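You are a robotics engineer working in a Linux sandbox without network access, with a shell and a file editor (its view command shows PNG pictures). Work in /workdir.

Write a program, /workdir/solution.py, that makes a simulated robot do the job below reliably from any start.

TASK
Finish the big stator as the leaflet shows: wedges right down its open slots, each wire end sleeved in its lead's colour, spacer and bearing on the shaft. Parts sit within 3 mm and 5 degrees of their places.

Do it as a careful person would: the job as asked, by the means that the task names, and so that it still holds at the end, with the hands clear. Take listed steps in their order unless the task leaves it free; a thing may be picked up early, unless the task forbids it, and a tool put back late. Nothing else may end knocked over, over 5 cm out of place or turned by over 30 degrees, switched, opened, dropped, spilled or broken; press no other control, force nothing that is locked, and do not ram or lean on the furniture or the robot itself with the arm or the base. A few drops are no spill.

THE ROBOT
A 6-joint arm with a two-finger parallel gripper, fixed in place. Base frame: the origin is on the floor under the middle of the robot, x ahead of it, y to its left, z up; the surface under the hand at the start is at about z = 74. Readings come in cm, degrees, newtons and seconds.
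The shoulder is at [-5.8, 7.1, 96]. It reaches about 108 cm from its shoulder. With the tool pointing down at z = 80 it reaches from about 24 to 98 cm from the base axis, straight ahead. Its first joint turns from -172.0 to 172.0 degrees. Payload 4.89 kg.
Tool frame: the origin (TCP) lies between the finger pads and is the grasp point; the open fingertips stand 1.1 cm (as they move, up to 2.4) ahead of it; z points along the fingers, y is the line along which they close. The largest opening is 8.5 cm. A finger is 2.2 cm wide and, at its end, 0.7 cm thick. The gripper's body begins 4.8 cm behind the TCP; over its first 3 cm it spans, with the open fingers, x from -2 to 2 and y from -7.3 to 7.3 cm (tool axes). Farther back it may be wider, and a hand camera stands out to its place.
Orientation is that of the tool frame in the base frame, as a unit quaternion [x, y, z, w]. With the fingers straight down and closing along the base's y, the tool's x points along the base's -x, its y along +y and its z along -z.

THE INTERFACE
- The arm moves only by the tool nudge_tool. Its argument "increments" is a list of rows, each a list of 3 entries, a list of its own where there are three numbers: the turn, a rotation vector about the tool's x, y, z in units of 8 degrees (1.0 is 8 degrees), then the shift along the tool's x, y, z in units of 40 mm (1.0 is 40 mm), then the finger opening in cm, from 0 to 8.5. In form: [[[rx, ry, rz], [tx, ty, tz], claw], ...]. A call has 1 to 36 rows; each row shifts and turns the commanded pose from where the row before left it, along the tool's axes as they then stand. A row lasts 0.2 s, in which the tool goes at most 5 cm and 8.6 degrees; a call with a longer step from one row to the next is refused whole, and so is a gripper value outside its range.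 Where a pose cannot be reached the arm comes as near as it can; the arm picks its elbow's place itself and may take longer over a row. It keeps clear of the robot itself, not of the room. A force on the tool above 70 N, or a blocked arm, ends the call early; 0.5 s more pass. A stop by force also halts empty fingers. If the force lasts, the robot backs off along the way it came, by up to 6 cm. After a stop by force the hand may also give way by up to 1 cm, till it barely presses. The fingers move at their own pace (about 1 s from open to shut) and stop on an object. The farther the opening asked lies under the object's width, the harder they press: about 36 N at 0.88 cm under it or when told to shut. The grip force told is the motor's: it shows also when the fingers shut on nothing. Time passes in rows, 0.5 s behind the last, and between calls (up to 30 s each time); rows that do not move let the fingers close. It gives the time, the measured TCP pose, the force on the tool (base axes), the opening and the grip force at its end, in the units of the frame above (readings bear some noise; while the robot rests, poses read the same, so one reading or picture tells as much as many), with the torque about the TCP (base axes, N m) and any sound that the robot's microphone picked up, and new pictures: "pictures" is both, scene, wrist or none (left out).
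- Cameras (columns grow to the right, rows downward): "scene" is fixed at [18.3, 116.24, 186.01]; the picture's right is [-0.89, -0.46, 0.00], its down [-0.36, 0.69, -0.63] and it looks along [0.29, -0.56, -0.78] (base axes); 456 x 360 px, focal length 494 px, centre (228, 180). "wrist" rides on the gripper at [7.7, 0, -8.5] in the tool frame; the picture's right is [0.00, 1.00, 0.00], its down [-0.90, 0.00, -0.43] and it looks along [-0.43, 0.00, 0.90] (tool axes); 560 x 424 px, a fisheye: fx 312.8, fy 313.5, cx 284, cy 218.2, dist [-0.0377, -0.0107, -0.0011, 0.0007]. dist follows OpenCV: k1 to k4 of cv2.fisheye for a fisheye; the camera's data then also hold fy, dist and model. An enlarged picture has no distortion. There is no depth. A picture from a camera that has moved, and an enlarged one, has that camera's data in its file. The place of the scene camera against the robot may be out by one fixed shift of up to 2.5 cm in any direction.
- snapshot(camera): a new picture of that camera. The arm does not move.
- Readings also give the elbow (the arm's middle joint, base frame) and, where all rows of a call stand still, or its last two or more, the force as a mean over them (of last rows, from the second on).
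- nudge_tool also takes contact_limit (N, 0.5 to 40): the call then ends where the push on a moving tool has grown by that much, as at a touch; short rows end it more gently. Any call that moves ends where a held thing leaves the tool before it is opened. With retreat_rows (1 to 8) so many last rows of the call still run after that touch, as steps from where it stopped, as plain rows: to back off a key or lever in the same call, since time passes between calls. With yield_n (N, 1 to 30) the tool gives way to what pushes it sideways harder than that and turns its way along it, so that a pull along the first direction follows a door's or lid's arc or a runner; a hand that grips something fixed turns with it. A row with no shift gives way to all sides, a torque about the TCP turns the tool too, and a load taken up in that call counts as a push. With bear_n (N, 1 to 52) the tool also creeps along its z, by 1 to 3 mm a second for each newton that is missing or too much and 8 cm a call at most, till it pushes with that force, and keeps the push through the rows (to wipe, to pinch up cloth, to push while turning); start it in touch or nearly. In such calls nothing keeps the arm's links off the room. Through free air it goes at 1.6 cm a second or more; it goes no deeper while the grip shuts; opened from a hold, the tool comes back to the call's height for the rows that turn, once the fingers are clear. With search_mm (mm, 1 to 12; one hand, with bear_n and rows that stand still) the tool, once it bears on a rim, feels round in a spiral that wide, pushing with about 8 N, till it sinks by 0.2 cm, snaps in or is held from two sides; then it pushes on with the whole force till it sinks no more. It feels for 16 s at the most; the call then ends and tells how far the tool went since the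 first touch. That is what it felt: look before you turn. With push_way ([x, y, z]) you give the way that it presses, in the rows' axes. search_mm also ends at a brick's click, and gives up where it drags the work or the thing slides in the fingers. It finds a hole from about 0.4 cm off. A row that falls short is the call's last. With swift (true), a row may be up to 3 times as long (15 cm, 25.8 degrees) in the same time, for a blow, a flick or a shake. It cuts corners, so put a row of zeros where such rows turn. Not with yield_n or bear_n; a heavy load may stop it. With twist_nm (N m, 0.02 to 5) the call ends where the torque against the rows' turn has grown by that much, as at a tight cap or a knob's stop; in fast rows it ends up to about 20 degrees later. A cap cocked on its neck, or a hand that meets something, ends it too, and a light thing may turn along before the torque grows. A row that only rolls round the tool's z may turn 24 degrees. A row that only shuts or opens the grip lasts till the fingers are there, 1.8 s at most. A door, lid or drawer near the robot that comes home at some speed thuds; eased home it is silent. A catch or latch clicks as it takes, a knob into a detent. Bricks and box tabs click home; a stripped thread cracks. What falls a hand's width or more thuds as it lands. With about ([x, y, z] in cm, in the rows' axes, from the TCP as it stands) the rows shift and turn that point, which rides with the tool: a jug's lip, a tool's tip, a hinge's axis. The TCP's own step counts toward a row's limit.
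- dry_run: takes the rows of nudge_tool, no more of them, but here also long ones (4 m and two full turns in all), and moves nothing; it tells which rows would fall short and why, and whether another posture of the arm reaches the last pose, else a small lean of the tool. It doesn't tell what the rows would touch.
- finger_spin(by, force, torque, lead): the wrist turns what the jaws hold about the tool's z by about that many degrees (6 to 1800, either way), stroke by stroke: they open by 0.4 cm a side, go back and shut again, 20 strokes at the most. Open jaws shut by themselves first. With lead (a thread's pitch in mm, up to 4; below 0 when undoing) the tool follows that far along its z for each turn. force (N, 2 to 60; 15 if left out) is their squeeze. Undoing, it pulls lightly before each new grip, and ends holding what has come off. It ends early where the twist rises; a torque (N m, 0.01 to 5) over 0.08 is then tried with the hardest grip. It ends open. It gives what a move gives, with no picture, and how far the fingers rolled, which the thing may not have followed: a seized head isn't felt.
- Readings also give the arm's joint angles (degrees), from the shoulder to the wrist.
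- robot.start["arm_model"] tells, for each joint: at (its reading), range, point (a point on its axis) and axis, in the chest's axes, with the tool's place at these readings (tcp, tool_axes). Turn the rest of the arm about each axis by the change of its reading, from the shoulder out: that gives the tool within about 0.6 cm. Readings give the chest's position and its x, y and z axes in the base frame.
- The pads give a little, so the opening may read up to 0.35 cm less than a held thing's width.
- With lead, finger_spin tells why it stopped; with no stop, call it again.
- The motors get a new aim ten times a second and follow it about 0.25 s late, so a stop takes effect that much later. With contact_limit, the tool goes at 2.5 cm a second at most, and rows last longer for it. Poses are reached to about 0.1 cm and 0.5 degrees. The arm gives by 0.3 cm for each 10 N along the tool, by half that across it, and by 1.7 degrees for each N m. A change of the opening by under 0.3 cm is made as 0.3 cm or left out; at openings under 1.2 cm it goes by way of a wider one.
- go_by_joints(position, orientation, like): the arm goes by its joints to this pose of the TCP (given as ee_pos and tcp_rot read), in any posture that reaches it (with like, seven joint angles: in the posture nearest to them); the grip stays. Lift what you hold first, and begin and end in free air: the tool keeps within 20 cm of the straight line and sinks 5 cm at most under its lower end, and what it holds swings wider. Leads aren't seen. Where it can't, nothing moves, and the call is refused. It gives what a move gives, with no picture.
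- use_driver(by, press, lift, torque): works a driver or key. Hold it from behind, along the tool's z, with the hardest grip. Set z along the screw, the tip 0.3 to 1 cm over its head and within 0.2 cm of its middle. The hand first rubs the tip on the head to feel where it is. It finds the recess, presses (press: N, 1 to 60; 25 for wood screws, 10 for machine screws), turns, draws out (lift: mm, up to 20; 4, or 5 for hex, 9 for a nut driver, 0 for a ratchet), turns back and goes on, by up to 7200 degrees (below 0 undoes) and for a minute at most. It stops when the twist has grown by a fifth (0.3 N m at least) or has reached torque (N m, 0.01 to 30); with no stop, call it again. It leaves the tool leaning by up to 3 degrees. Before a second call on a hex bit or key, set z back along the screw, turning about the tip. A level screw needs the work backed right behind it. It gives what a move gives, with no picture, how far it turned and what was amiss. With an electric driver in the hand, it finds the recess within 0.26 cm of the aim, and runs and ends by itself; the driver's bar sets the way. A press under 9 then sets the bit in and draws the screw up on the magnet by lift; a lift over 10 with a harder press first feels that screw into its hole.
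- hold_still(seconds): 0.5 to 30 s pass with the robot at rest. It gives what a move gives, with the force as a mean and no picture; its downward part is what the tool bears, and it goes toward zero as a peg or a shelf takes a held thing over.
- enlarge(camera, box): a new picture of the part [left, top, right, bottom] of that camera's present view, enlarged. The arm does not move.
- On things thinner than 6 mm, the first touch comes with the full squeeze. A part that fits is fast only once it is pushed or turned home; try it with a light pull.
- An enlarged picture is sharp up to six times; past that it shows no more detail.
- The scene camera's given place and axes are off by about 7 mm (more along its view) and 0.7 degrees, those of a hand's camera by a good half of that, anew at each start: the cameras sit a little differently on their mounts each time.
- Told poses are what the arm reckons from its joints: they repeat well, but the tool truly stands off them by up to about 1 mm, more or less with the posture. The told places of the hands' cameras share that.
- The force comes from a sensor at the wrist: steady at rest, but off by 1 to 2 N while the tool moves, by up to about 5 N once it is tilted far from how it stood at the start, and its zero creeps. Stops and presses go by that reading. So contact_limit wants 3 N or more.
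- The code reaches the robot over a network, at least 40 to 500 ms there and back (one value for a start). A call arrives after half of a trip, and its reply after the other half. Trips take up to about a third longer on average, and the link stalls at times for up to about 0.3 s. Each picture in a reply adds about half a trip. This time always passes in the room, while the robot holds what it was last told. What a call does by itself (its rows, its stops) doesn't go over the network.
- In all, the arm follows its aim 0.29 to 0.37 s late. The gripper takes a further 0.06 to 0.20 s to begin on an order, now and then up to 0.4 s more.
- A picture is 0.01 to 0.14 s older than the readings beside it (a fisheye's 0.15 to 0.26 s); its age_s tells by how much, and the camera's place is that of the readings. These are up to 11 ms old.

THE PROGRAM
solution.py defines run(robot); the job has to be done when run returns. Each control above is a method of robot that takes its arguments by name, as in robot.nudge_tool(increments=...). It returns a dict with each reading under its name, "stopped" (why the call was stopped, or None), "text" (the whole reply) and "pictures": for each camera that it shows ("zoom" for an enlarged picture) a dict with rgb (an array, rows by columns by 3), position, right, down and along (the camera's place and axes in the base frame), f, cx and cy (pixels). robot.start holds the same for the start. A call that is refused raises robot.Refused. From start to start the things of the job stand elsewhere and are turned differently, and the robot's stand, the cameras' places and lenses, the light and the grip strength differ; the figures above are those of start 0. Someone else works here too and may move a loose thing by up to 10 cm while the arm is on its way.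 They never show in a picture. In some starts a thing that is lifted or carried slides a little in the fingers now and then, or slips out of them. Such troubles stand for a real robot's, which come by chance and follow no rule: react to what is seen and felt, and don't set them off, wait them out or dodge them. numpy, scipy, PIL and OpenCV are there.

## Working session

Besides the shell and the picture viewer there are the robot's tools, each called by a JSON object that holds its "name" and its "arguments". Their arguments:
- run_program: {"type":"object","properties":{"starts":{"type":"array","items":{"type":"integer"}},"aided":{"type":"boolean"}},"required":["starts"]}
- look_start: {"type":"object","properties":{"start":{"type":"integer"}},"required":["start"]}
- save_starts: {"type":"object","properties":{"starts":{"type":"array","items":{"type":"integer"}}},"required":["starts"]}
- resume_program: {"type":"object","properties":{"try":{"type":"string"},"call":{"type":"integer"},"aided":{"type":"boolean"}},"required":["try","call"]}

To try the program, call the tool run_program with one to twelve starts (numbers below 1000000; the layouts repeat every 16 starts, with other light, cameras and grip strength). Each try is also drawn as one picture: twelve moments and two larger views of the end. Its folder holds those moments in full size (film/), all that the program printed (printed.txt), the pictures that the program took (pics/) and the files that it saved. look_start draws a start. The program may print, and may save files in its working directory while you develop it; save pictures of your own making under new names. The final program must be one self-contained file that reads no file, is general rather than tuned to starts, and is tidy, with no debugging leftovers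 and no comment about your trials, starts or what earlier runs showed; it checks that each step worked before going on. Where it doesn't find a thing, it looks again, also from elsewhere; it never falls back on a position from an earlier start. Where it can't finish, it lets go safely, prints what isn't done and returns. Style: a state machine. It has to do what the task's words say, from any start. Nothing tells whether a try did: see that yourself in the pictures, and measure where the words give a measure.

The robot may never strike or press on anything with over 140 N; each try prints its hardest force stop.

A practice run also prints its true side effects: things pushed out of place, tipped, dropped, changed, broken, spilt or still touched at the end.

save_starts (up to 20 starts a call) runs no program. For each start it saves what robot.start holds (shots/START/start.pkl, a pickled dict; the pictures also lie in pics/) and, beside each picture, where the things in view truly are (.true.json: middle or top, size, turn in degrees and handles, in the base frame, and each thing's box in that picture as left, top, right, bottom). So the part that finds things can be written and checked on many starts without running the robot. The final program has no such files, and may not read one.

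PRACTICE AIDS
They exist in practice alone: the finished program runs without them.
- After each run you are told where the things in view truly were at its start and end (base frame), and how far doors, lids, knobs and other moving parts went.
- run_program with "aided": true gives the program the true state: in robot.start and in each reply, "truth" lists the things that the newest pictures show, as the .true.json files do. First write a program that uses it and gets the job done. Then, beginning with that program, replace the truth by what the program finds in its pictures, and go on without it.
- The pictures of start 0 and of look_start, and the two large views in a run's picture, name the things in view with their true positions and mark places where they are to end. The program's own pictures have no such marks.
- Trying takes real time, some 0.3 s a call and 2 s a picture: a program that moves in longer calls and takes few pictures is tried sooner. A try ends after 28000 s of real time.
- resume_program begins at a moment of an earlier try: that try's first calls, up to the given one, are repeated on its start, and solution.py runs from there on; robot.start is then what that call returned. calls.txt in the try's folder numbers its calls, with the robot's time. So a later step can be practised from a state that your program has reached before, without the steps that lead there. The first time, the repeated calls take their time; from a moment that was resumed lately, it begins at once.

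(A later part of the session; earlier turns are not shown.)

{"name": "run_program", "arguments": {"starts": [18], "aided": true}}

```text
start 18: the program ran to its end; ended at 1339 s after 641 calls; force stops 0; side effects: none; picture: runs/021_start18/film.png
truly, at the start (base frame, cm): slot wedge middle [76.3, 52.7, 76.2], turned -70.0 degrees; slot wedge middle [67.8, 61.1, 76.2], turned -70.0 degrees; slot wedge middle [69.1, 57.7, 76.2], turned -70.0 degrees; slot wedge middle [70.3, 54.4, 76.2], turned -70.0 degrees; slot wedge middle [71.6, 51.0, 76.2], turned -70.0 degrees; slot wedge middle [72.5, 62.8, 76.2], turned -70.0 degrees; slot wedge middle [73.8, 59.5, 76.2], turned -70.0 degrees; slot wedge middle [75.0, 56.1, 76.2], turned -70.0 degrees; brass spacer middle [78.3, 11.3, 74.5], turned 62.0 degrees; sealed bearing middle [67.8, 2.0, 74.6], turned 14.0 degrees; sleeve peg block middle [54.2, 12.1, 75.5], turned -125.0 degrees; big unfinished stator middle [69.5, 31.5, 82.1], turned -90.0 degrees
truly, at the end (base frame, cm): slot wedge middle [63.8, 28.2, 79.9], turned -150.0 degrees; slot wedge middle [72.8, 37.3, 79.9], turned -120.0 degrees; slot wedge middle [65.3, 36.4, 81.3], turned -65.0 degrees; slot wedge middle [69.5, 38.1, 79.9], turned -90.0 degrees; slot wedge middle [67.3, 38.0, 80.8], turned -70.0 degrees; slot wedge middle [69.5, 24.9, 79.9], turned -90.0 degrees; red sleeve middle [55.3, 13.7, 77.3], turned -125.0 degrees; blue sleeve middle [51.0, 7.4, 77.3], turned -125.0 degrees; yellow sleeve middle [57.4, 16.8, 77.3], turned -125.0 degrees; black sleeve middle [53.1, 10.6, 77.3], turned -125.0 degrees; brass spacer middle [78.3, 11.3, 74.5], turned 62.0 degrees; sealed bearing middle [67.8, 2.0,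 74.6], turned 14.0 degrees; big unfinished stator middle [69.5, 31.5, 82.1], turned -90.0 degrees; sleeve peg block middle [54.2, 12.1, 75.5], turned -125.0 degrees; stator leaflet middle [96.0, 24.8, 87.3], turned -90.0 degrees; slotted wedge block middle [72.0, 56.9, 74.8], turned -70.0 degrees
wedge at 120 degrees: it isn't in its place
wedge at 240 degrees: can't find it
wedge at 240 degrees: can't find it
wedge at 240 degrees: it isn't in the fingers
wedge at 240 degrees: can't find it
Not done: wedge at 240 degrees, spacer, bearing, blue sleeve, red sleeve, black sleeve, yellow sleeve
```

```bash
cd /workdir; ls; ls runs | tail -10; wc -l dev/*.py
```

```text
data
dev
dev_v1
m.png
m2.png
m3.png
m_scene.png
m_wrist.png
pics
runs
shots
solution.py
start0
019_start21
020_start16
020_start17
020_start18
020_start22
020_start23
020_start24
020_start25
020_start26
021_start18
    22 dev/an5.py
    23 dev/ba0.py
    50 dev/ba1.py
    57 dev/base.py
    13 dev/brief.py
    19 dev/coarse.py
    53 dev/dbg.py
    13 dev/e1.py
    22 dev/e2.py
    16 dev/e3.py
    21 dev/e4.py
    25 dev/e5.py
    17 dev/e6.py
    25 dev/edge.py
    18 dev/load.py
    11 dev/mont.py
   280 dev/p1_vision.py
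   356 dev/p2_parts.py
   205 dev/p3_hand.py
   568 dev/p4_job.py
     5 dev/show.py
     9 dev/t1.py
    19 dev/t10.py
    20 dev/t11.py
    24 dev/t12.py
    27 dev/t13.py
    13 dev/t2.py
    12 dev/t3.py
     8 dev/t4.py
    14 dev/t5.py
    10 dev/t6.py
    21 dev/t7.py
     9 dev/t8.py
     4 dev/t9.py
    22 dev/x0.py
    15 dev/x1.py
    17 dev/x2.py
    27 dev/x3.py
    26 dev/x4.py
    11 dev/x5.py
     5 dev/x6.py
  2132 total
```

```bash
cd /workdir; cat dev/p1_vision.py
```

```text
"""Finishes the rewound stator as its leaflet shows: wedges, spacer, bearing, sleeves.

Lengths are in cm and angles in degrees. The hand camera is calibrated on the stator;
each part is then measured where it stands, again in the fingers, and set in by sight
and touch.
"""
from dataclasses import dataclass

import cv2
import numpy as np
from scipy import ndimage
from scipy.optimize import least_squares, linear_sum_assignment
from scipy.spatial.transform import Rotation

UP = np.array([0.0, 0.0, 1.0])

# The stator: origin in the middle of the core's top, x to the back, heights over the core.
CORE_HEIGHT = 6.5
CORE_R = 7.0
SHAFT_TOP, SHAFT_BORE = 8.45, 0.487
VENT_CIRCLE, VENT_R = 2.344, 0.362
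SLOT_IN, SLOT_OUT, SLOT_HALF = 6.47, 6.79, 0.339
SLOT_R = (SLOT_IN + SLOT_OUT) / 2
WIRE_R, WIRE_FOOT, WIRE_TIP = 4.25, 0.74, 3.37
WIRE_ANGLES = (105, 155, 205, 255)
WEDGE_PROUD, SPACER_FOOT, BEARING_TOP = 1.07, 1.25, 3.55

# The leaflet's order.
SLOT_ORDER = (60, 90, 120, 270, 150, 180, 210, 240)
SLEEVE_ORDER = ("blue", "red", "black", "yellow")


class Retry(Exception):
    """A step didn't work; the task starts over."""


# ---------------------------------------------------------------- geometry

def heading(angle):
    """The level unit vector(s) at this angle."""
    a = np.radians(angle)
    return np.stack([np.cos(a), np.sin(a), np.zeros_like(a)], -1)


def bearing_of(v):
    return float(np.degrees(np.arctan2(v[1], v[0])))


def wrap(angle, period=360.0):
    return (angle + period / 2) % period - period / 2


def turn(rotvec):
    return Rotation.from_rotvec(rotvec, degrees=True).as_matrix()


def unit(v):
    return v / np.maximum(np.linalg.norm(v, axis=-1, keepdims=True), 1e-12)


def pointing_down(yaw, lean=0.0):
    """Tool axes with the fingers down and the camera looking toward `yaw`.

    A positive lean turns the camera's view toward straight down.
    """
    return turn(UP * yaw) @ np.diag([-1.0, 1.0, -1.0]) @ turn([0, lean, 0])


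def circle(centre, radius, n):
    """Points of a level circle and their outward normals."""
    out = heading(np.arange(n) * 360.0 / n)
    return np.asarray(centre) + radius * out, out


# ---------------------------------------------------------------- pictures

class View:
    """A picture with its camera.

    `mount` corrects the told camera: a shift and a turn in its own axes, and the
    focal length in per cent.
    """

    def __init__(self, picture, mount=None):
        self.picture = picture
        self.rgb = picture.get("rgb")
        u, _, vt = np.linalg.svd(np.stack([picture[k] for k in ("right", "down", "along")], 1))
        self.told_axes, self.told_at = u @ vt, np.asarray(picture["position"], float)
        self.centre = np.array([picture["cx"], picture["cy"]])
        self.dist = picture["dist"] if picture.get("model") == "fisheye" else None
        self.correct(np.zeros(7) if mount is None else mount)

    def correct(self, mount):
        self.at = self.told_at + self.told_axes @ mount[:3]
        self.axes = self.told_axes @ turn(mount[3:6])
        f = self.picture["f"]
        self.f = np.array([f, self.picture.get("fy", f)]) * (1 + mount[6] / 100)
        return self

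    def project(self, points):
        c = (np.asarray(points, float) - self.at) @ self.axes
        if self.dist is None:
            return self.centre + self.f * c[..., :2] / np.maximum(c[..., 2:], 1e-3)
        r = np.maximum(np.linalg.norm(c[..., :2], axis=-1, keepdims=True), 1e-9)
        t = np.arctan2(r, c[..., 2:])
        bent = t * np.polyval([*self.dist[::-1], 1.0], np.minimum(t, 1.3) ** 2)
        return self.centre + self.f * bent * c[..., :2] / r

    def shows(self, pixels, margin=2):
        h, w = self.rgb.shape[:2]
        return ((pixels > margin) & (pixels < np.array([w, h]) - margin)).all(-1)

    def plan(self, centre, half, step, yaw=0.0):
        """The picture laid on the level plane through `centre`, and the points of that plane."""
        g = np.arange(-round(half / step), round(half / step) + 1) * step
        points = centre + g[:, None, None] * heading(yaw) + g[:, None] * heading(yaw + 90)
        return sample(self.rgb, self.project(points), cv2.BORDER_CONSTANT), points


def sample(image, pixels, border=cv2.BORDER_REPLICATE):
    """The image at a 2-d array of pixel places."""
    p = np.clip(pixels - 0.5, -1e4, 1e4).astype(np.float32)
    return cv2.remap(image.astype(np.float32), p[..., 0], p[..., 1], cv2.INTER_LINEAR, borderMode=border)


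def grey(rgb):
    return rgb.astype(np.float32).mean(-1)


def log_ratio(rgb, a, b):
    """How much channel a outweighs channel b, whatever the brightness."""
    return np.log((rgb[..., a] + 8.0) / (rgb[..., b] + 8.0)).astype(np.float32)


def peak(score):
    return np.unravel_index(np.argmax(score), score.shape)


def area_mean(image, mask):
    return cv2.filter2D(image, -1, (mask / mask.sum()).astype(np.float32))


def polar_grid(half, step):
    g = np.arange(-round(half / step), round(half / step) + 1) * step
    x, y = np.meshgrid(g, g, indexing="ij")
    return np.hypot(x, y), np.degrees(np.arctan2(y, x))


def find_edges(image, pixels, normals, reach):
    """The steepest rise of the image along each normal within `reach` pixels, and its slope.

    With a colour image, the steepest change of either sign counts.
    """
    steps = np.arange(-reach - 1.5, reach + 1.51, 0.5)
    along = np.stack([-normals[:, 1], normals[:, 0]], 1)
    line = pixels[:, None] + steps[None, :, None] * normals[:, None]
    profile = sum(sample(image, line + k * along[:, None]) for k in (-1.5, 0, 1.5)) / 3
    slope = 2 * ndimage.gaussian_filter1d(profile, 1.6, axis=1, order=1)
    if slope.ndim == 3:
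        slope = np.linalg.norm(slope, axis=2)
    rows = np.arange(len(pixels))
    i = np.argmax(slope[:, 3:-3], 1) + 3
    a, b, c = slope[rows, i - 1], slope[rows, i], slope[rows, i + 1]
    offset = steps[i] + 0.5 * np.clip(0.5 * (a - c) / np.minimum(a - 2 * b + c, -1e-9), -1, 1)
    return pixels + offset[:, None] * normals, np.where((b >= a) & (b >= c), b, 0.0)


def level_normals(view, points, outward):
    """Picture normals of level edges that face `outward`."""
    pixels = view.project(points)
    along = unit(view.project(points + 0.01 * np.cross(UP, outward)) - pixels)
    normals = np.stack([along[:, 1], -along[:, 0]], 1)
    side = np.sum(normals * (view.project(points + 0.01 * outward) - pixels), 1)
    return pixels, normals * np.sign(side)[:, None]


# ---------------------------------------------------------------- the stator

def find_stator(view, centre, half):
    """Where the ring of copper windings lies in the picture, or None."""
    step = 0.3
    rgb, points = view.plan(centre, half, step)
    copper = (np.clip((log_ratio(rgb, 0, 1) - 0.15) / 0.3, 0, 1)
              * np.clip((log_ratio(rgb, 1, 2) - 0.1) / 0.3, 0, 1))
    r, angle = polar_grid(9.6, step)
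    ring = np.min([area_mean(copper, (r > 3.8) & (r < 6.2) & (abs(wrap(angle - a)) < 60))
                   for a in range(0, 360, 60)], 0)
    score = ring - 0.7 * area_mean(copper, r < 2.7) - 0.7 * area_mean(copper, (r > 7.5) & (r < 9.5))
    return points[peak(score)] if score.max() > 0.3 else None


def stator_edges(slots):
    """Points on the edges of the stator's dark openings, and their normals, in its own frame."""
    edges = [circle(VENT_CIRCLE * heading(a), VENT_R, 16) for a in range(30, 360, 60)]
    edges.append(circle(UP * SHAFT_TOP, SHAFT_BORE, 32))
    for angle in slots:
        out, side = heading(angle), heading(angle + 90)
        for s in (-1, 1):
            for r in np.linspace(SLOT_IN, SLOT_OUT, 7)[2:5]:
                edges.append(([r * out + s * SLOT_HALF * side], [s * side]))
            for w in (0.6 * s * SLOT_HALF, 0.75 * s * SLOT_HALF):
                edges.append(([SLOT_OUT * out + w * side, SLOT_IN * out + w * side], [out, -out]))
    return np.vstack([e[0] for e in edges]), np.vstack([e[1] for e in edges])


def match_stator(view, centre, yaws):
    """The middle and yaw that lay the vents and open slots best on dark spots of the picture."""
    step, reach = 0.06, 26
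    rgb, points = view.plan(centre, 9.0, step)
    light = np.log(rgb.max(-1) + 12)
    dark = cv2.GaussianBlur(light, None, 0.45 / step) - cv2.GaussianBlur(light, None, 0.12 / step)
    dark = np.clip(dark, -0.1, 0.5)
    spots = np.vstack([VENT_CIRCLE * heading(np.arange(30, 360, 60.0)),
                       SLOT_R * heading(np.array(SLOT_ORDER, float))])
    mid = len(dark) // 2
    best = (-1.0, None, None)
    for yaw in yaws:
        cells = np.round((spots @ turn(UP * yaw).T)[:, :2] / step).astype(int) + mid
        score = sum(dark[i - reach:i + reach + 1, j - reach:j + reach + 1] for i, j in cells) / len(cells)
        if score.max() > best[0]:
            i, j = peak(score)
            best = (score.max(), points[mid - reach + i, mid - reach + j], yaw)
    return best


def see_stator_edges(view, centre, yaw, slots, reach):
    """The stator's edge points (own frame) that the picture shows, their pixels and normals."""
    own, outward = stator_edges(slots)
    axes = turn(UP * yaw)
    pixels, normals = level_normals(view, centre + own @ axes.T, outward @ axes.T)
    found, slope = find_edges(grey(view.rgb), pixels, normals, reach)
    good = (slope > 5) & view.shows(pixels)
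    return own[good], found[good], normals[good]


def edge_misfit(view, centre, yaw, seen):
    own, found, normals = seen
    return np.sum((view.project(centre + own @ turn(UP * yaw).T) - found) * normals, 1)


def calibrate(views, rough, height_spread):
    """The stator's pose and the camera's mount error, from views all round it."""
    for view in views:
        view.correct(np.zeros(7))
    yaw = match_stator(views[0], rough, np.arange(0, 360, 1.5))[2]
    seen = []
    for view in views:
        _, centre, own_yaw = match_stator(view, rough, yaw + np.arange(-3, 3.1, 0.75))
        pose = np.r_[centre, own_yaw, 0, 0]

        def tipped(x, view=view):
            """The view swung about the stator, which shifts the shaft's top against the core."""
            swing = turn([x[4], x[5], 0])
            view.correct(np.zeros(7))
            view.at, view.axes = x[:3] + swing @ (view.at - x[:3]), swing @ view.axes
            return view

        for reach in (7, 5, 3, 2):
            edges = see_stator_edges(tipped(pose), pose[:3], pose[3], SLOT_ORDER, reach)
            if len(edges[0]) < 80:
                raise Retry("the stator doesn't show well")
            pose = least_squares(lambda x: np.r_[edge_misfit(tipped(x), x[:3], x[3], edges), x[4:] * 0.3],
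                                 pose, loss="cauchy", f_scale=reach / 5).x
        seen.append(edges)

    spread = np.array([0.5, 0.5, 0.5, 0.8, 0.8, 0.8, 0.3])

    def misfit(x):
        sway = x[11:].reshape(-1, 3)
        edges = [edge_misfit(v.correct(x[4:11]), x[:3] + s, x[3], e) for v, s, e in zip(views, sway, seen)]
        return np.r_[np.concatenate(edges), 0.3 * x[4:11] / spread, 0.3 * x[11:] / 0.015,
                     0.3 * (x[2] - rough[2]) / height_spread]

    x = least_squares(misfit, np.r_[rough, yaw, np.zeros(7 + 3 * len(views))], loss="soft_l1", f_scale=0.5).x
    x = least_squares(misfit, x, loss="cauchy", f_scale=0.5).x
    errors = np.split(np.abs(misfit(x)), np.cumsum([len(e[0]) for e in seen]))[:-1]
    if max(np.median(e) for e in errors) > 0.45 or np.abs(x[11:]).max() > 0.15:
        raise Retry("the views of the stator don't agree")
    log('calibrated', x[:4], x[4:11], [np.median(e) for e in errors], np.abs(x[11:]).max())  #dbg
    return level(x[:3], x[3]), x[4:11]
```

```bash
cd /workdir; cat dev/p2_parts.py
```

```text
# ---------------------------------------------------------------- fitting shapes to edges

class Pose:
    """A place and axes; `pose(points)` takes points of its own frame to the outer one."""

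    def __init__(self, at, axes=np.eye(3)):
        self.at, self.axes = np.asarray(at, float), axes

    def __call__(self, points):
        return self.at + np.asarray(points) @ self.axes.T

    def __matmul__(self, inner):
        return Pose(self(inner.at), self.axes @ inner.axes)

    def inverse(self):
        return Pose(-self.at @ self.axes, self.axes.T)

    def moved(self, x):
        """Shifted by x[:3] and turned by x[3:], in its own axes."""
        return self @ Pose(x[:3], turn(x[3:]))

    @property
    def yaw(self):
        return bearing_of(self.axes[:, 0])


def level(at, yaw):
    return Pose(at, turn(UP * yaw))


def box(length, width, low, high):
    return np.array([[x * length / 2, y * width / 2, z] for x in (-1, 1) for y in (-1, 1) for z in (low, high)])


def outline(corners, spacing):
    """The edges of a convex body: its silhouette in a view."""
    def edges(view, pose):
        pixels = view.project(pose(corners))
        hull = cv2.convexHull(pixels.astype(np.float32), returnPoints=False)[:, 0]
        own, normals = [], []
        for i, j in zip(hull, np.roll(hull, -1)):
            n = max(round(np.linalg.norm(corners[j] - corners[i]) / spacing), 1)
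            points = corners[i] + (np.arange(n)[:, None] + 0.5) / n * (corners[j] - corners[i])
            here = view.project(pose(points))
            along = unit(view.project(pose(points + 0.001 * (corners[j] - corners[i]))) - here)
            own.append(points)
            normals.append(np.stack([-along[:, 1], along[:, 0]], 1))
        return np.vstack(own), np.vstack(normals)
    return edges


def only(edges, wanted):
    """The part of the edges whose height in their own frame is wanted."""
    def some(view, pose):
        own, normals = edges(view, pose)
        keep = wanted(own[:, 2])
        return own[keep], normals[keep]
    return some


def edge_scores(view, image, edges, pose, shifts):
    """How much of the model lies on edges of the picture, for each shift of the pose."""
    own, normals = edges(view, pose)
    pixels = view.project(pose(own) + shifts[:, None])
    smooth = cv2.GaussianBlur(image.astype(np.float32), None, 1.2)
    right, down = (sample(cv2.Sobel(smooth, cv2.CV_32F, 1 - i, i) / 8, pixels).reshape(*pixels.shape[:2], -1)
                   for i in (0, 1))
    rise = right * normals[:, :1] + down * normals[:, 1:]
    rise = np.linalg.norm(rise, axis=-1) if image.ndim == 3 else rise[..., 0]
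    rise = np.maximum(rise - np.linalg.norm(right * normals[:, 1:] - down * normals[:, :1], axis=-1), 0)
    return (rise / (rise + 2.5) * view.shows(pixels)).mean(1)


def seek(view, image, edges, guess, one, other):
    """The guess shifted by up to either vector, either way, to where its edges fit best, and the score."""
    a, b = np.meshgrid(*(np.linspace(-1, 1, 2 * round(np.linalg.norm(v) / 0.015) + 1) for v in (one, other)))
    a, b = a.ravel(), b.ravel()
    shifts = np.outer(a, one) + np.outer(b, other)
    scores = edge_scores(view, image, edges, guess, shifts)
    best = np.argmax(scores * (1 - 0.1 * (a ** 2 + b ** 2)))
    return Pose(guess.at + shifts[best], guess.axes), scores[best]


def fit(view, image, edges, guess, spread, reaches, least):
    """The pose near the guess that lays the model's edges on the picture's, and the share that fits.

    `edges` gives model points with the picture direction in which the image rises there;
    `spread` is how far each of the guess's six values may be off; `reaches` are the search
    widths in cm, and `least` is the weakest slope that counts as an edge.
    """
    spread = np.asarray(spread, float)
    scale = view.f[0] / np.linalg.norm(guess.at - view.at)
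    x = np.zeros(6)
    for reach in reaches:
        pose = guess.moved(x * spread)
        own, normals = edges(view, pose)
        pixels = view.project(pose(own))
        shown = view.shows(pixels)
        if shown.sum() < 8:
            return guess, 0.0
        found, slope = find_edges(image, pixels[shown], normals[shown], max(round(reach * scale), 2))
        good = slope > least
        own, found, normals = own[shown][good], found[good], normals[shown][good]

        def misfit(x):
            return np.sum((view.project(guess.moved(x * spread)(own)) - found) * normals, 1)

        width = max(reach * scale / 4, 0.6)
        x = least_squares(lambda x: np.r_[np.arcsinh(2 * misfit(x) / width) / 2, 0.5 * x], x,
                          loss="soft_l1", f_scale=1.0).x
    return guess.moved(x * spread), np.sum(np.abs(misfit(x)) < max(0.025 * scale, 1.2)) / len(shown)


# ---------------------------------------------------------------- the parts

def ring_edges(height, rims):
    """The edges of a ring's bright top faces. A rim is (radius, chamfer, side on which it is dark)."""
    def edges(view, pose):
        toward = unit((view.at - pose.at) @ pose.axes * [1, 1, 0])
        own, normals = [], []
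        for radius, chamfer, dark in rims:
            points, out = circle(UP * height, radius, 48)
            points += chamfer * (dark * out - UP) * (dark * out @ toward > -0.5)[:, None]
            own.append(points)
            normals.append(level_normals(view, pose(points), -dark * out @ pose.axes.T)[1])
        return np.vstack(own), np.vstack(normals)
    return edges


@dataclass(frozen=True, eq=False)
class Block:
    """A wooden block in which parts stand. Its frame: origin on the table, y along its length."""
    name: str
    size: tuple
    stands: np.ndarray
    pegs: float  # how far they rise over its top


@dataclass(frozen=True, eq=False)
class Kind:
    """A kind of part. Its frame: origin in the middle of its lower end, z up, y from pad to pad."""
    name: str
    height: float
    width: float
    held: float  # how much of its height the fingers take
    opening: float
    edges: object
    play: tuple  # how far it may be off its mouth along x and y and still go in
    push_fit: bool = False
    block: Block = None
    lying: object = None  # its edges when it lies along x


def slender(corners, height, thickness):
    """The edges of a wedge or sleeve, standing and lying."""
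    return dict(edges=outline(corners, 0.05),
                lying=outline(corners[:, [2, 0, 1]] + [-height / 2, 0, thickness / 2], 0.05))


BLOCK_HEIGHT = 1.6
WEDGE_BLOCK = Block("wedge block", (9.0, 15.5), pegs=0.0,
                    stands=np.array([[x, y, 0.6] for x in (-2.5, 2.5) for y in (-5.4, -1.8, 1.8, 5.4)]))
PEG_BLOCK = Block("peg block", (5.0, 15.6), pegs=2.0,
                  stands=np.array([[0.0, y, BLOCK_HEIGHT] for y in (-5.7, -1.9, 1.9, 5.7)]))

WEDGE = Kind("wedge", 3.2, 0.28, held=1.0, opening=1.6, play=(0.15, 0.09), push_fit=True, block=WEDGE_BLOCK,
             **slender(np.vstack([box(0.6, 0.28, 0.17, 3.03), box(0.4, 0.16, 0.0, 3.2)]), 3.2, 0.28))
SLEEVE = Kind("sleeve", 3.4, 0.6, held=1.0, opening=1.8, play=(0.11, 0.11), block=PEG_BLOCK,
              **slender(np.vstack([circle(UP * z, 0.3, 20)[0] for z in (0, 3.4)]), 3.4, 0.6))
SPACER = Kind("spacer", 1.0, 2.3, held=0.65, opening=3.6, play=(0.09, 0.09),
              edges=ring_edges(1.0, [(1.12, 0.035, 1), (0.84, 0.07, -1)]))
BEARING = Kind("bearing", 1.3, 4.2, held=1.0, opening=5.5, play=(0.09, 0.09), push_fit=True,
               edges=ring_edges(1.3, [(1.77, 0.035, -1), (1.137, 0.035, 1)]))


# ---------------------------------------------------------------- finding things on the table

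def hues(rgb):
    """Red over green and green over blue."""
    return np.stack([log_ratio(rgb, 0, 1), log_ratio(rgb, 1, 2)], -1)


def ramp(value, low, high):
    return np.clip((value - low) / (high - low), 0, 1).astype(np.float32)


def table_hue(view, stator):
    rgb, points = view.plan(stator.at - UP * CORE_HEIGHT, 25, 0.5)
    own = stator.inverse()(points)
    return np.median(hues(rgb)[(own[..., 0] < 0) & (np.hypot(own[..., 0], own[..., 1]) > 12)], 0)


def glares(rgb):
    return ramp(rgb[..., 0], 240, 250)


def is_table(rgb, tint):
    return ramp(np.linalg.norm(hues(rgb) - tint, axis=-1), 0.14, 0.08) * (rgb.max(-1) > 30) * (1 - glares(rgb))


def is_wood(rgb, tint):
    warm, yellow = np.moveaxis(hues(rgb) - tint, -1, 0)
    return np.maximum(ramp(warm, 0.1, 0.2) * ramp(warm, 0.65, 0.5) * ramp(yellow, -0.02, 0.05), glares(rgb))


def find_block(view, tint, centre, half, block):
    """The rough pose of the block, or None."""
    step = 0.4
    rgb, points = view.plan(centre + UP * BLOCK_HEIGHT, half, step)
    wood, table = is_wood(rgb, tint), is_table(rgb, tint)
    r, angle = polar_grid(12, step)
    best, pose = 0.6, None
    for yaw in range(0, 180, 6):
        a = np.radians(angle - yaw)
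        out = np.maximum(abs(r * np.cos(a)) - block.size[0] / 2, abs(r * np.sin(a)) - block.size[1] / 2)
        band = (out > 0.8) & (out < 2.4)
        score = area_mean(wood, out < 0) * np.sqrt(np.abs(area_mean(table, band))) - 2 * area_mean(wood, band)
        if score.max() > best:
            best, pose = score.max(), level(points[peak(score)] - UP * BLOCK_HEIGHT, yaw)
    log("  find", block.name, best)  #dbg
    return pose


def fit_block(view, guess, block):
    edges = outline(box(*block.size, 0, BLOCK_HEIGHT), 0.4)
    warm = 255 * log_ratio(view.rgb, 0, 1)
    pose, share = fit(view, warm, edges, guess, [2, 2, 0, 0, 0, 10], (1.2, 0.8, 0.4, 0.2), 4)
    log("  fit", block.name, pose.at, pose.yaw, share)  #dbg
    return pose if share > 0.4 else None


def find_ring(view, tint, centre, half, kind):
    """The rough pose of the spacer or the bearing, or None."""
    step = 0.12
    rgb, points = view.plan(centre + UP * kind.height, half, step)
    r, angle = polar_grid(kind.width / 2 + 1.7, step)
    sides = [abs(wrap(angle - a)) < 45 for a in range(0, 360, 90)]
    if kind is SPACER:
        warm, yellow = np.moveaxis(hues(rgb) - tint, -1, 0)
        image = np.maximum(ramp(yellow, 0.1, 0.3) * ramp(warm, 0.7, 0.55), glares(rgb))
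        face, beside, least = (r > 0.8) & (r < 1.1), (r > 1.9) & (r < 2.3), 0.55
    else:
        image = np.log(grey(rgb) + 10)
        face, beside, least = (abs(r - 0.98) < 0.12) | (abs(r - 1.92) < 0.12), abs(r - 1.45) < 0.2, 0.2
    score = np.min([area_mean(image, face & s) - area_mean(image, beside & s) / (1 + (kind is SPACER))
                    for s in sides], 0)
    score *= ramp(area_mean(is_table(rgb, tint), (r > kind.width / 2 + 0.7) & (r < kind.width / 2 + 1.6)), 0.2, 0.6)
    log("  find", kind.name, score.max(), points[peak(score)])  #dbg
    return Pose(points[peak(score)] - UP * kind.height) if score.max() > least else None


def find_leaflet(view, tint, stator):
    """The pose of the leaflet's foot, with x pointing to the back."""
    step = 0.5
    rgb, points = view.plan(stator.at - UP * CORE_HEIGHT, 45, step)
    table = is_table(rgb, tint)
    warm, yellow = np.moveaxis(hues(rgb) - tint, -1, 0)
    bright = grey(rgb) / np.median(grey(rgb)[table > 0.9])
    paper = ramp(bright, 0.9, 1.1) * ramp(warm, 0.05, 0.1) * ramp(yellow, 0.08, 0.03)
    behind = stator.inverse()(points)[..., 0] > 5
    r, angle = polar_grid(22, step)
    best, pose = 1.2, None
    for yaw in stator.yaw + np.arange(-30, 31, 3):
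        back, within = r * np.cos(np.radians(angle - yaw)), abs(r * np.sin(np.radians(angle - yaw))) < 21
        score = behind * (area_mean(paper, within & (back > 0) & (back < 1.5))
                          + area_mean(table - paper, within & (back < 0) & (back > -1.5)))
        if score.max() > best:
            best, pose = score.max(), level(points[peak(score)], yaw)
    return pose


def has_colour(rgb, ground, tint, colour):
    """Whether these pixels, seen against that ground, have a sleeve's colour or a wedge's ("pale")."""
    warm, yellow = np.moveaxis(hues(rgb) - tint, -1, 0)
    neutral = (abs(warm - 0.2) < 0.3) & (abs(yellow - 0.1) < 0.35)
    return {"red": (warm > 0.65) & (yellow < 0.5),
            "yellow": (warm < 0.55) & (yellow > 0.65),
            "blue": yellow < -0.3,
            "black": neutral & (grey(rgb) < 0.65 * grey(ground)),
            "pale": neutral & (rgb[..., 2] > 1.15 * ground[..., 2])}[colour]


def colour_at(view, points):
    return np.median(sample(view.rgb, view.project(points)[None])[0], 0)


def stands_at(view, tint, pose, kind, colour, span):
    """The wedge or sleeve that stands within `span` of the pose, and how sure that is."""
    top = only(kind.edges, lambda z: z > kind.height - 1.5)
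    pose, score = seek(view, view.rgb, top, pose, span * pose.axes[:, 0], span * pose.axes[:, 1])
    face = box(0.25, 0.06, kind.height, kind.height) if kind is WEDGE else circle(UP * kind.height, 0.24, 12)[0]
    ground = colour_at(view, pose(circle(UP * (kind.height - 1.5), 1.2, 16)[0]))
    return pose, score * has_colour(colour_at(view, pose(face)), ground, tint, colour)


def read_leads(views, stator, tint):
    """The angle of the wire end that belongs to each colour of lead."""
    colours = ("red", "yellow", "blue")
    seen = np.zeros((len(colours), len(WIRE_ANGLES)))
    for j, angle in enumerate(WIRE_ANGLES):
        own = np.linspace(1.4, 2.8, 15)[:, None, None] * heading(angle + np.linspace(-20, 20, 41)) + 0.7 * UP
        for i, colour in enumerate(colours):
            patches = [sample(view.rgb, view.project(stator(own))) for view in views]
            seen[i, j] = np.median([has_colour(rgb, rgb, tint, colour).mean() for rgb in patches])
    wires = linear_sum_assignment(seen, maximize=True)[1]
    log("  leads", seen)  #dbg
    if seen[np.arange(len(colours)), wires].min() < 0.02:
        raise Retry("can't tell the leads' colours")
    angles = {colour: WIRE_ANGLES[j] for colour, j in zip(colours, wires)}
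    return dict(angles, black=(set(WIRE_ANGLES) - set(angles.values())).pop())


def find_bar(view, tint, centre, half, kind, colour, allowed, yaws=range(0, 180, 10), step=0.1):
    """A wedge or sleeve that lies on the level plane through `centre`: its score and pose (x along it).

    It shows as an evenly coloured bar that stands out on all four sides.
    """
    def beside(image, along, across):
        return np.roll(image, (-round(along / step), -round(across / step)), (0, 1))

    def contrast(a, b):
        return np.linalg.norm(a - b, axis=-1)

    thirds = (-1.1, 0.0, 1.1)
    best = (0.0, None)
    for yaw in yaws:
        rgb, points = view.plan(centre, half + 2.5, step, yaw)
        rgb = cv2.blur(rgb, (2 * round(0.1 / step) + 1, 2 * round(0.3 / step) + 1))
        light = np.log(rgb + 12)
        inside = [beside(light, a, 0) for a in thirds]
        flanks = [sum(contrast(cell, beside(light, a, side)) for a, cell in zip(thirds, inside)) / 3
                  for side in (-0.6, 0.6)]
        ends = [contrast(inside[1 + s], beside(light, s * (kind.height / 2 + 0.45), 0)) for s in (-1, 1)]
        score = (np.min(flanks + ends, 0) + 0.25 * np.mean(flanks + ends, 0)
                 - contrast(inside[0], inside[1]) - contrast(inside[1], inside[2]))
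        score *= has_colour(rgb, (beside(rgb, 0, -0.6) + beside(rgb, 0, 0.6)) / 2, tint, colour)
        score *= (np.linalg.norm(points - centre, axis=-1) < half) & view.shows(view.project(points), 12)
        cells = np.nonzero(score > best[0])
        score[cells] *= allowed(points[cells])
        if score.max() > best[0]:
            best = (score.max(), level(points[peak(score)], yaw))
    return best


def fit_bar(view, tint, near, half, kind, colour):
    """The exact pose of the wedge or sleeve that lies near this point, and how sure that is."""
    pose = find_bar(view, tint, near + UP * kind.width, half, kind, colour, lambda points: True,
                    range(0, 180, 5), 0.05)[1]
    if pose is None:
        return None, 0.0
    pose = pose.moved([0, 0, -kind.width, 0, 0, 0])
    pose = seek(view, view.rgb, kind.lying, pose, 0.3 * pose.axes[:, 0], 0.2 * pose.axes[:, 1])[0]
    pose = fit(view, view.rgb, kind.lying, pose, [0.1, 0.1, 0, 0, 0, 3], (0.12, 0.08, 0.05), 3)[0]
    return pose, edge_scores(view, view.rgb, kind.lying, pose, np.zeros((1, 3)))[0]
```

```bash
cd /workdir; cat dev/p3_hand.py; cat dev/dbg.py
```

```text
# ---------------------------------------------------------------- the hand

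FINGER_HALF = 1.1


def finger_reach(opening):
    """How far the fingertips stand ahead of the TCP."""
    return 2.38 - 5.7 + np.sqrt(5.7 ** 2 - (opening / 2 - 0.62) ** 2)


def hand_hull(opening):
    """Points on the outside of the fingers, the body and the camera, in the tool frame."""
    behind = np.r_[0:8:0.8, 8:25:1.5]
    wide = np.maximum(opening / 2 + np.interp(behind, [0, 1.6, 2.5, 7.2], [0.7, 0.9, 2.0, 3.1]),
                      np.interp(behind, [2.5, 7.2, 10, 17], [0, 6.0, 7.3, 5.5]))
    deep = np.interp(behind, [1.8, 4, 7.2, 10, 13], [FINGER_HALF, 1.8, 2.0, 3.8, 5.0])
    points = [[i * x, j * y, finger_reach(opening) - b] for b, x, y in zip(behind, deep, wide)
              for i in (-1, -0.5, 0, 0.5, 1) for j in (-1, -0.75, -0.5, 0.5, 0.75, 1)]
    return np.array(points + [[x, y, z] for x in np.r_[3:12:1.6] for y in (-2.5, 0, 2.5) for z in (-7, -9, -11)])


class Hand:
    """Moves the tool in the base frame and takes calibrated pictures."""

    STIFFNESS = 22.0  # N per cm along the tool
    WIDEST = 8.5
    CAMERA_AT = np.array([7.7, 0.0, -8.37])
    FLANGE, WRIST_LINK, WRIST_ASIDE, ARM = 24.2, 10.0, 13.4, 81.5

    def __init__(self, robot):
        self.robot = robot
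        self.reply = robot.start
        self.opening = self.WIDEST
        self.zero = 0.0
        self.mount = np.zeros(7)
        self.base = np.add(robot.start["chest position"], robot.start["arm_model"]["point"][0])
        self.lens = robot.start["pictures"]["wrist"]
        self.camera = Pose(self.CAMERA_AT, self.axes.T @ View(self.lens).axes)
        self.offsets = []
        self.view(self.lens)

    @property
    def at(self):
        return np.array(self.reply["ee_pos"]) - np.mean(self.offsets, 0)

    @property
    def axes(self):
        return Rotation.from_quat(self.reply["tcp_rot"]).as_matrix()

    @property
    def pose(self):
        return Pose(self.at, self.axes)

    @property
    def yaw(self):
        return bearing_of(np.cross(self.axes[:, 1], UP))

    @property
    def lean(self):
        z = self.axes[:, 2]
        return float(np.degrees(np.arctan2(-z @ heading(self.yaw), -z[2])))

    @property
    def width(self):
        return self.reply["gripper_width"]

    @property
    def push(self):
        return self.reply["force"][2] - self.zero

    @property
    def holds(self):
        return self.opening == 0 and self.width > 0.12

    def wrist(self, place, yaw, lean):
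        """The middles of the three wrist joints with the tool at this stop."""
        along = pointing_down(yaw, lean)[:, 2]
        last = place - self.FLANGE * along
        out = last - self.base
        left = heading(bearing_of(out) + np.degrees(np.arccos(min(self.WRIST_ASIDE / np.hypot(*out[:2]), 1))))
        middle = last + self.WRIST_LINK * unit(np.cross(left, along))
        return np.array([middle - self.WRIST_ASIDE * left, middle, last])

    def spare_reach(self, place, yaw, lean):
        return self.ARM - np.linalg.norm(self.wrist(place, yaw, lean)[0] - self.base)

    def within_reach(self, place, yaw, lean):
        """The stop, drawn toward the robot as far as the arm needs."""
        while self.spare_reach(place, yaw, lean) < 0.3 and np.hypot(*place[:2]) > 40:
            place = place - 0.25 * heading(bearing_of(place))
        return place, yaw, lean

    def send(self, rows, **options):
        """Runs the rows; tells whether they ran to their end."""
        for i in range(0, len(rows), 36):
            self.reply = self.robot.nudge_tool(increments=rows[i:i + 36], **options)
            moved(self, options)  #dbg
            if self.reply["stopped"]:
                return False
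        return True

    def row(self, rotvec=(0, 0, 0), shift=(0, 0, 0)):
        return [[float(a) / 8 for a in rotvec], [float(s) / 4 for s in shift], float(self.opening)]

    def travel(self, *stops, pace=3.2):
        """Goes in straight lines through the stops, each (place, yaw, lean).

        The yaw turns the way that keeps the camera on the robot's side of the wrist.
        """
        at, axes, lean = self.at, self.axes, self.lean
        yaw = bearing_of(at) + wrap(self.yaw - bearing_of(at))
        rows = []
        for place, to_yaw, to_lean in stops:
            to_yaw = bearing_of(place) + wrap(to_yaw - bearing_of(place))
            swing = np.hypot(to_yaw - yaw, to_lean - lean)
            n = int(max(np.linalg.norm(place - at) / pace, swing / 7.0)) + 1
            for k in range(1, n + 1):
                then = pointing_down(yaw + (to_yaw - yaw) * k / n, lean + (to_lean - lean) * k / n)
                rotvec = Rotation.from_matrix(axes.T @ then).as_rotvec(degrees=True)
                rows.append(self.row(rotvec, axes.T @ (place - at) / n))
                axes = then
            at, yaw, lean = place, to_yaw, to_lean
        held = self.holds
        if not self.send(rows + [self.row()]):
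            raise Retry("it slipped out" if held and not self.holds else "the arm was stopped on its way")

    def shift(self, *legs, pace=0.5, rest=1, **options):
        """Shifts the tool by one leg after the other (base axes), `pace` cm a row."""
        rows = []
        for leg in legs:
            n = int(np.linalg.norm(leg) / pace - 1e-6) + 1
            rows += [self.row(shift=self.axes.T @ leg / n)] * n
        return self.send(rows + [self.row()] * rest, **options)

    def settle(self, goal, within=0.04):
        """Brings the TCP exactly to the goal, in free air, and takes the force there as zero.

        The joints stick on small steps, so each correction rides on the same small loop.
        """
        aside = 0.4 * heading(bearing_of(goal) + 90)
        for _ in range(6):
            self.shift(0.6 * UP + aside, goal - self.at - aside, -0.6 * UP, pace=0.4, rest=2)
            error = goal - self.at
            if np.hypot(*error[:2]) < within and abs(error[2]) < 2 * within:
                break
        self.zero = self.reply["force"][2]
        log("  settle", _ + 1, error)  #dbg

    def press(self, height, most):
        """Lowers the TCP to the height against up to `most` newtons; tells how much way is left."""
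        free = True
        for _ in range(60):
            left, before = self.at[2] - height, self.at[2]
            if left < 0.04 or self.push > most:
                break
            if free:
                free = self.shift(-UP * left, pace=0.1 if left < 1.5 else 0.2, rest=2, contact_limit=4)
            else:
                step = np.clip(min(left, (most - self.push) / self.STIFFNESS), 0.12, 0.3)
                self.shift(-UP * step, pace=0.15, rest=2)
                free = self.push < 2.5 and before - self.at[2] > 0.6 * step
            log("  press", self.at[2] - height, self.push)  #dbg
        return self.at[2] - height

    def feel_down(self, depth):
        """Lowers the tool by up to `depth` till it touches something; tells whether it did."""
        return not self.shift(-UP * depth, pace=0.15, rest=2, contact_limit=4)

    def relax(self):
        """Takes the push off what the tool rests on."""
        for _ in range(3):
            if self.push > 2:
                self.shift(UP * self.push / self.STIFFNESS, rest=2)

    def grip(self, opening):
        self.opening = opening
        self.send([self.row()])

    def viewpoint(self, target, distance, yaw, lean):
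        """The stop from which the camera looks straight at the target."""
        axes = pointing_down(yaw, lean)
        return target - axes @ self.camera(UP * distance), yaw, lean

    def view(self, picture):
        """The picture as a view. Its camera also shows how far the TCP's reading is offset."""
        view = View(picture, self.mount)
        self.offsets.append(self.reply["ee_pos"] + self.axes @ self.CAMERA_AT - view.told_at)
        shown(view, self)  #dbg
        return view

    def look(self):
        return self.view(self.robot.snapshot(camera="wrist")["pictures"]["wrist"])

    def zoom(self, points, margin=8):
        """An enlarged picture that holds these points."""
        camera = self.pose @ self.camera
        now = dict(self.lens, position=camera.at, **dict(zip(("right", "down", "along"), camera.axes.T)))
        pixels = View(now, self.mount).project(np.reshape(points, (-1, 3)))
        size = np.array(self.lens["rgb"].shape[1::-1])
        half = min(max(np.ptp(pixels, axis=0).max() / 2 + margin, 47), size.min() / 2)
        middle = np.clip((pixels.min(0) + pixels.max(0)) / 2, half, size - half)
        frame = [int(v) for v in (*(middle - half), *(middle + half))]
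        return self.view(self.robot.enlarge(camera="wrist", box=frame)["pictures"]["zoom"])


# ---- development only
import pickle, sys as _sys
np.set_printoptions(precision=2, suppress=True, linewidth=220)
_LOG = []; _N = [0]; _CTX = {}
def _f(a):
    if isinstance(a, (float, np.floating)): return '%.2f' % a
    if isinstance(a, Pose): return '%s/%s' % (a.at, Rotation.from_matrix(a.axes).as_rotvec(degrees=True).round(1))
    if isinstance(a, list): return str(np.array(a))
    return str(a)
def log(*a):
    with open('log.txt', 'a') as f: f.write(' '.join(_f(x) for x in a) + '\n')
def moved(h, options):
    r = h.reply
    extra = [l for l in r['text'].split('\n') if l and not l.startswith("stops so far") and l.split(':')[0] not in ('time_s','ee_pos','tcp_rot','force','mean force','wrist_torque','gripper_width','finger_force','joint angles','elbow','chest position','chest axes',"joints allow a turn about the tool's z of")]
    log('     .', '%.0f' % r['time_s'], h.at, 'y%.1f l%.1f' % (h.yaw, h.lean), 'F', np.array(r['force']), 'w', r['gripper_width'], options or '', ' | '.join(extra).replace("the force on the tool changed by as much as was asked; the commanded pose now lies on the row's line","CONTACT")[:110])
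def shown(v, h):
    _N[0] += 1; name = 'v%03d' % _N[0]
    who = _sys._getframe(3).f_code.co_name
    ok, jpg = cv2.imencode('.png', v.rgb[:, :, ::-1])
    pic = {k: x for k, x in v.picture.items() if k != 'rgb'}
    pickle.dump(dict(pic=pic, png=jpg, mount=h.mount, who=who, last={k: x for k, x in h.reply.items() if k not in ('pictures', 'arm_model')}, at=h.at, ctx=_ctx()), open(name + '.pkl', 'wb'))
    log('     #', name, who)
    return v
_JOB = [None]
def note(job, state): _JOB[0] = job; _CTX['state'] = state
def _ctx():
    j = _JOB[0]; c = dict(_CTX)
    if j is None: return c
    k = dict(task=j.task and j.task.name, tint=j.table and j.table.tint, stator=j.stator, held=j.held, part=j.part, mouth=j.mouth)
    c.update({a: (x.at, x.axes) if isinstance(x, Pose) else x for a, x in k.items()})
    return c
_TRUTH = [None]
class _Proxy:
    def __init__(s, r): s._r = r; s.start = r.start; s.Refused = r.Refused
    def __getattr__(s, k):
        f = getattr(s._r, k)
        def g(**a):
            o = f(**a)
            if k in ('snapshot', 'enlarge'): _TRUTH[0] = o.get('truth')
            return o
        return g
def truth_near(h, pose, name):
    T = _TRUTH[0]
    if not T: return
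    if isinstance(T, dict): T = T.get('things', sum([v for v in T.values() if isinstance(v, list)], []))
    T = [t for t in T if name in t['name'] and 'block' not in t['name']]
    if not T: return log('  truth none')
    t = min(T, key=lambda t: np.linalg.norm(np.array(t['centre']) - pose.at))
    log('  truth', pose.inverse()(np.array(t['centre'])), 'tilt', t.get('tilt'), 'yaw', t.get('yaw'))
_run = run
def run(robot): _run(_Proxy(robot))
```

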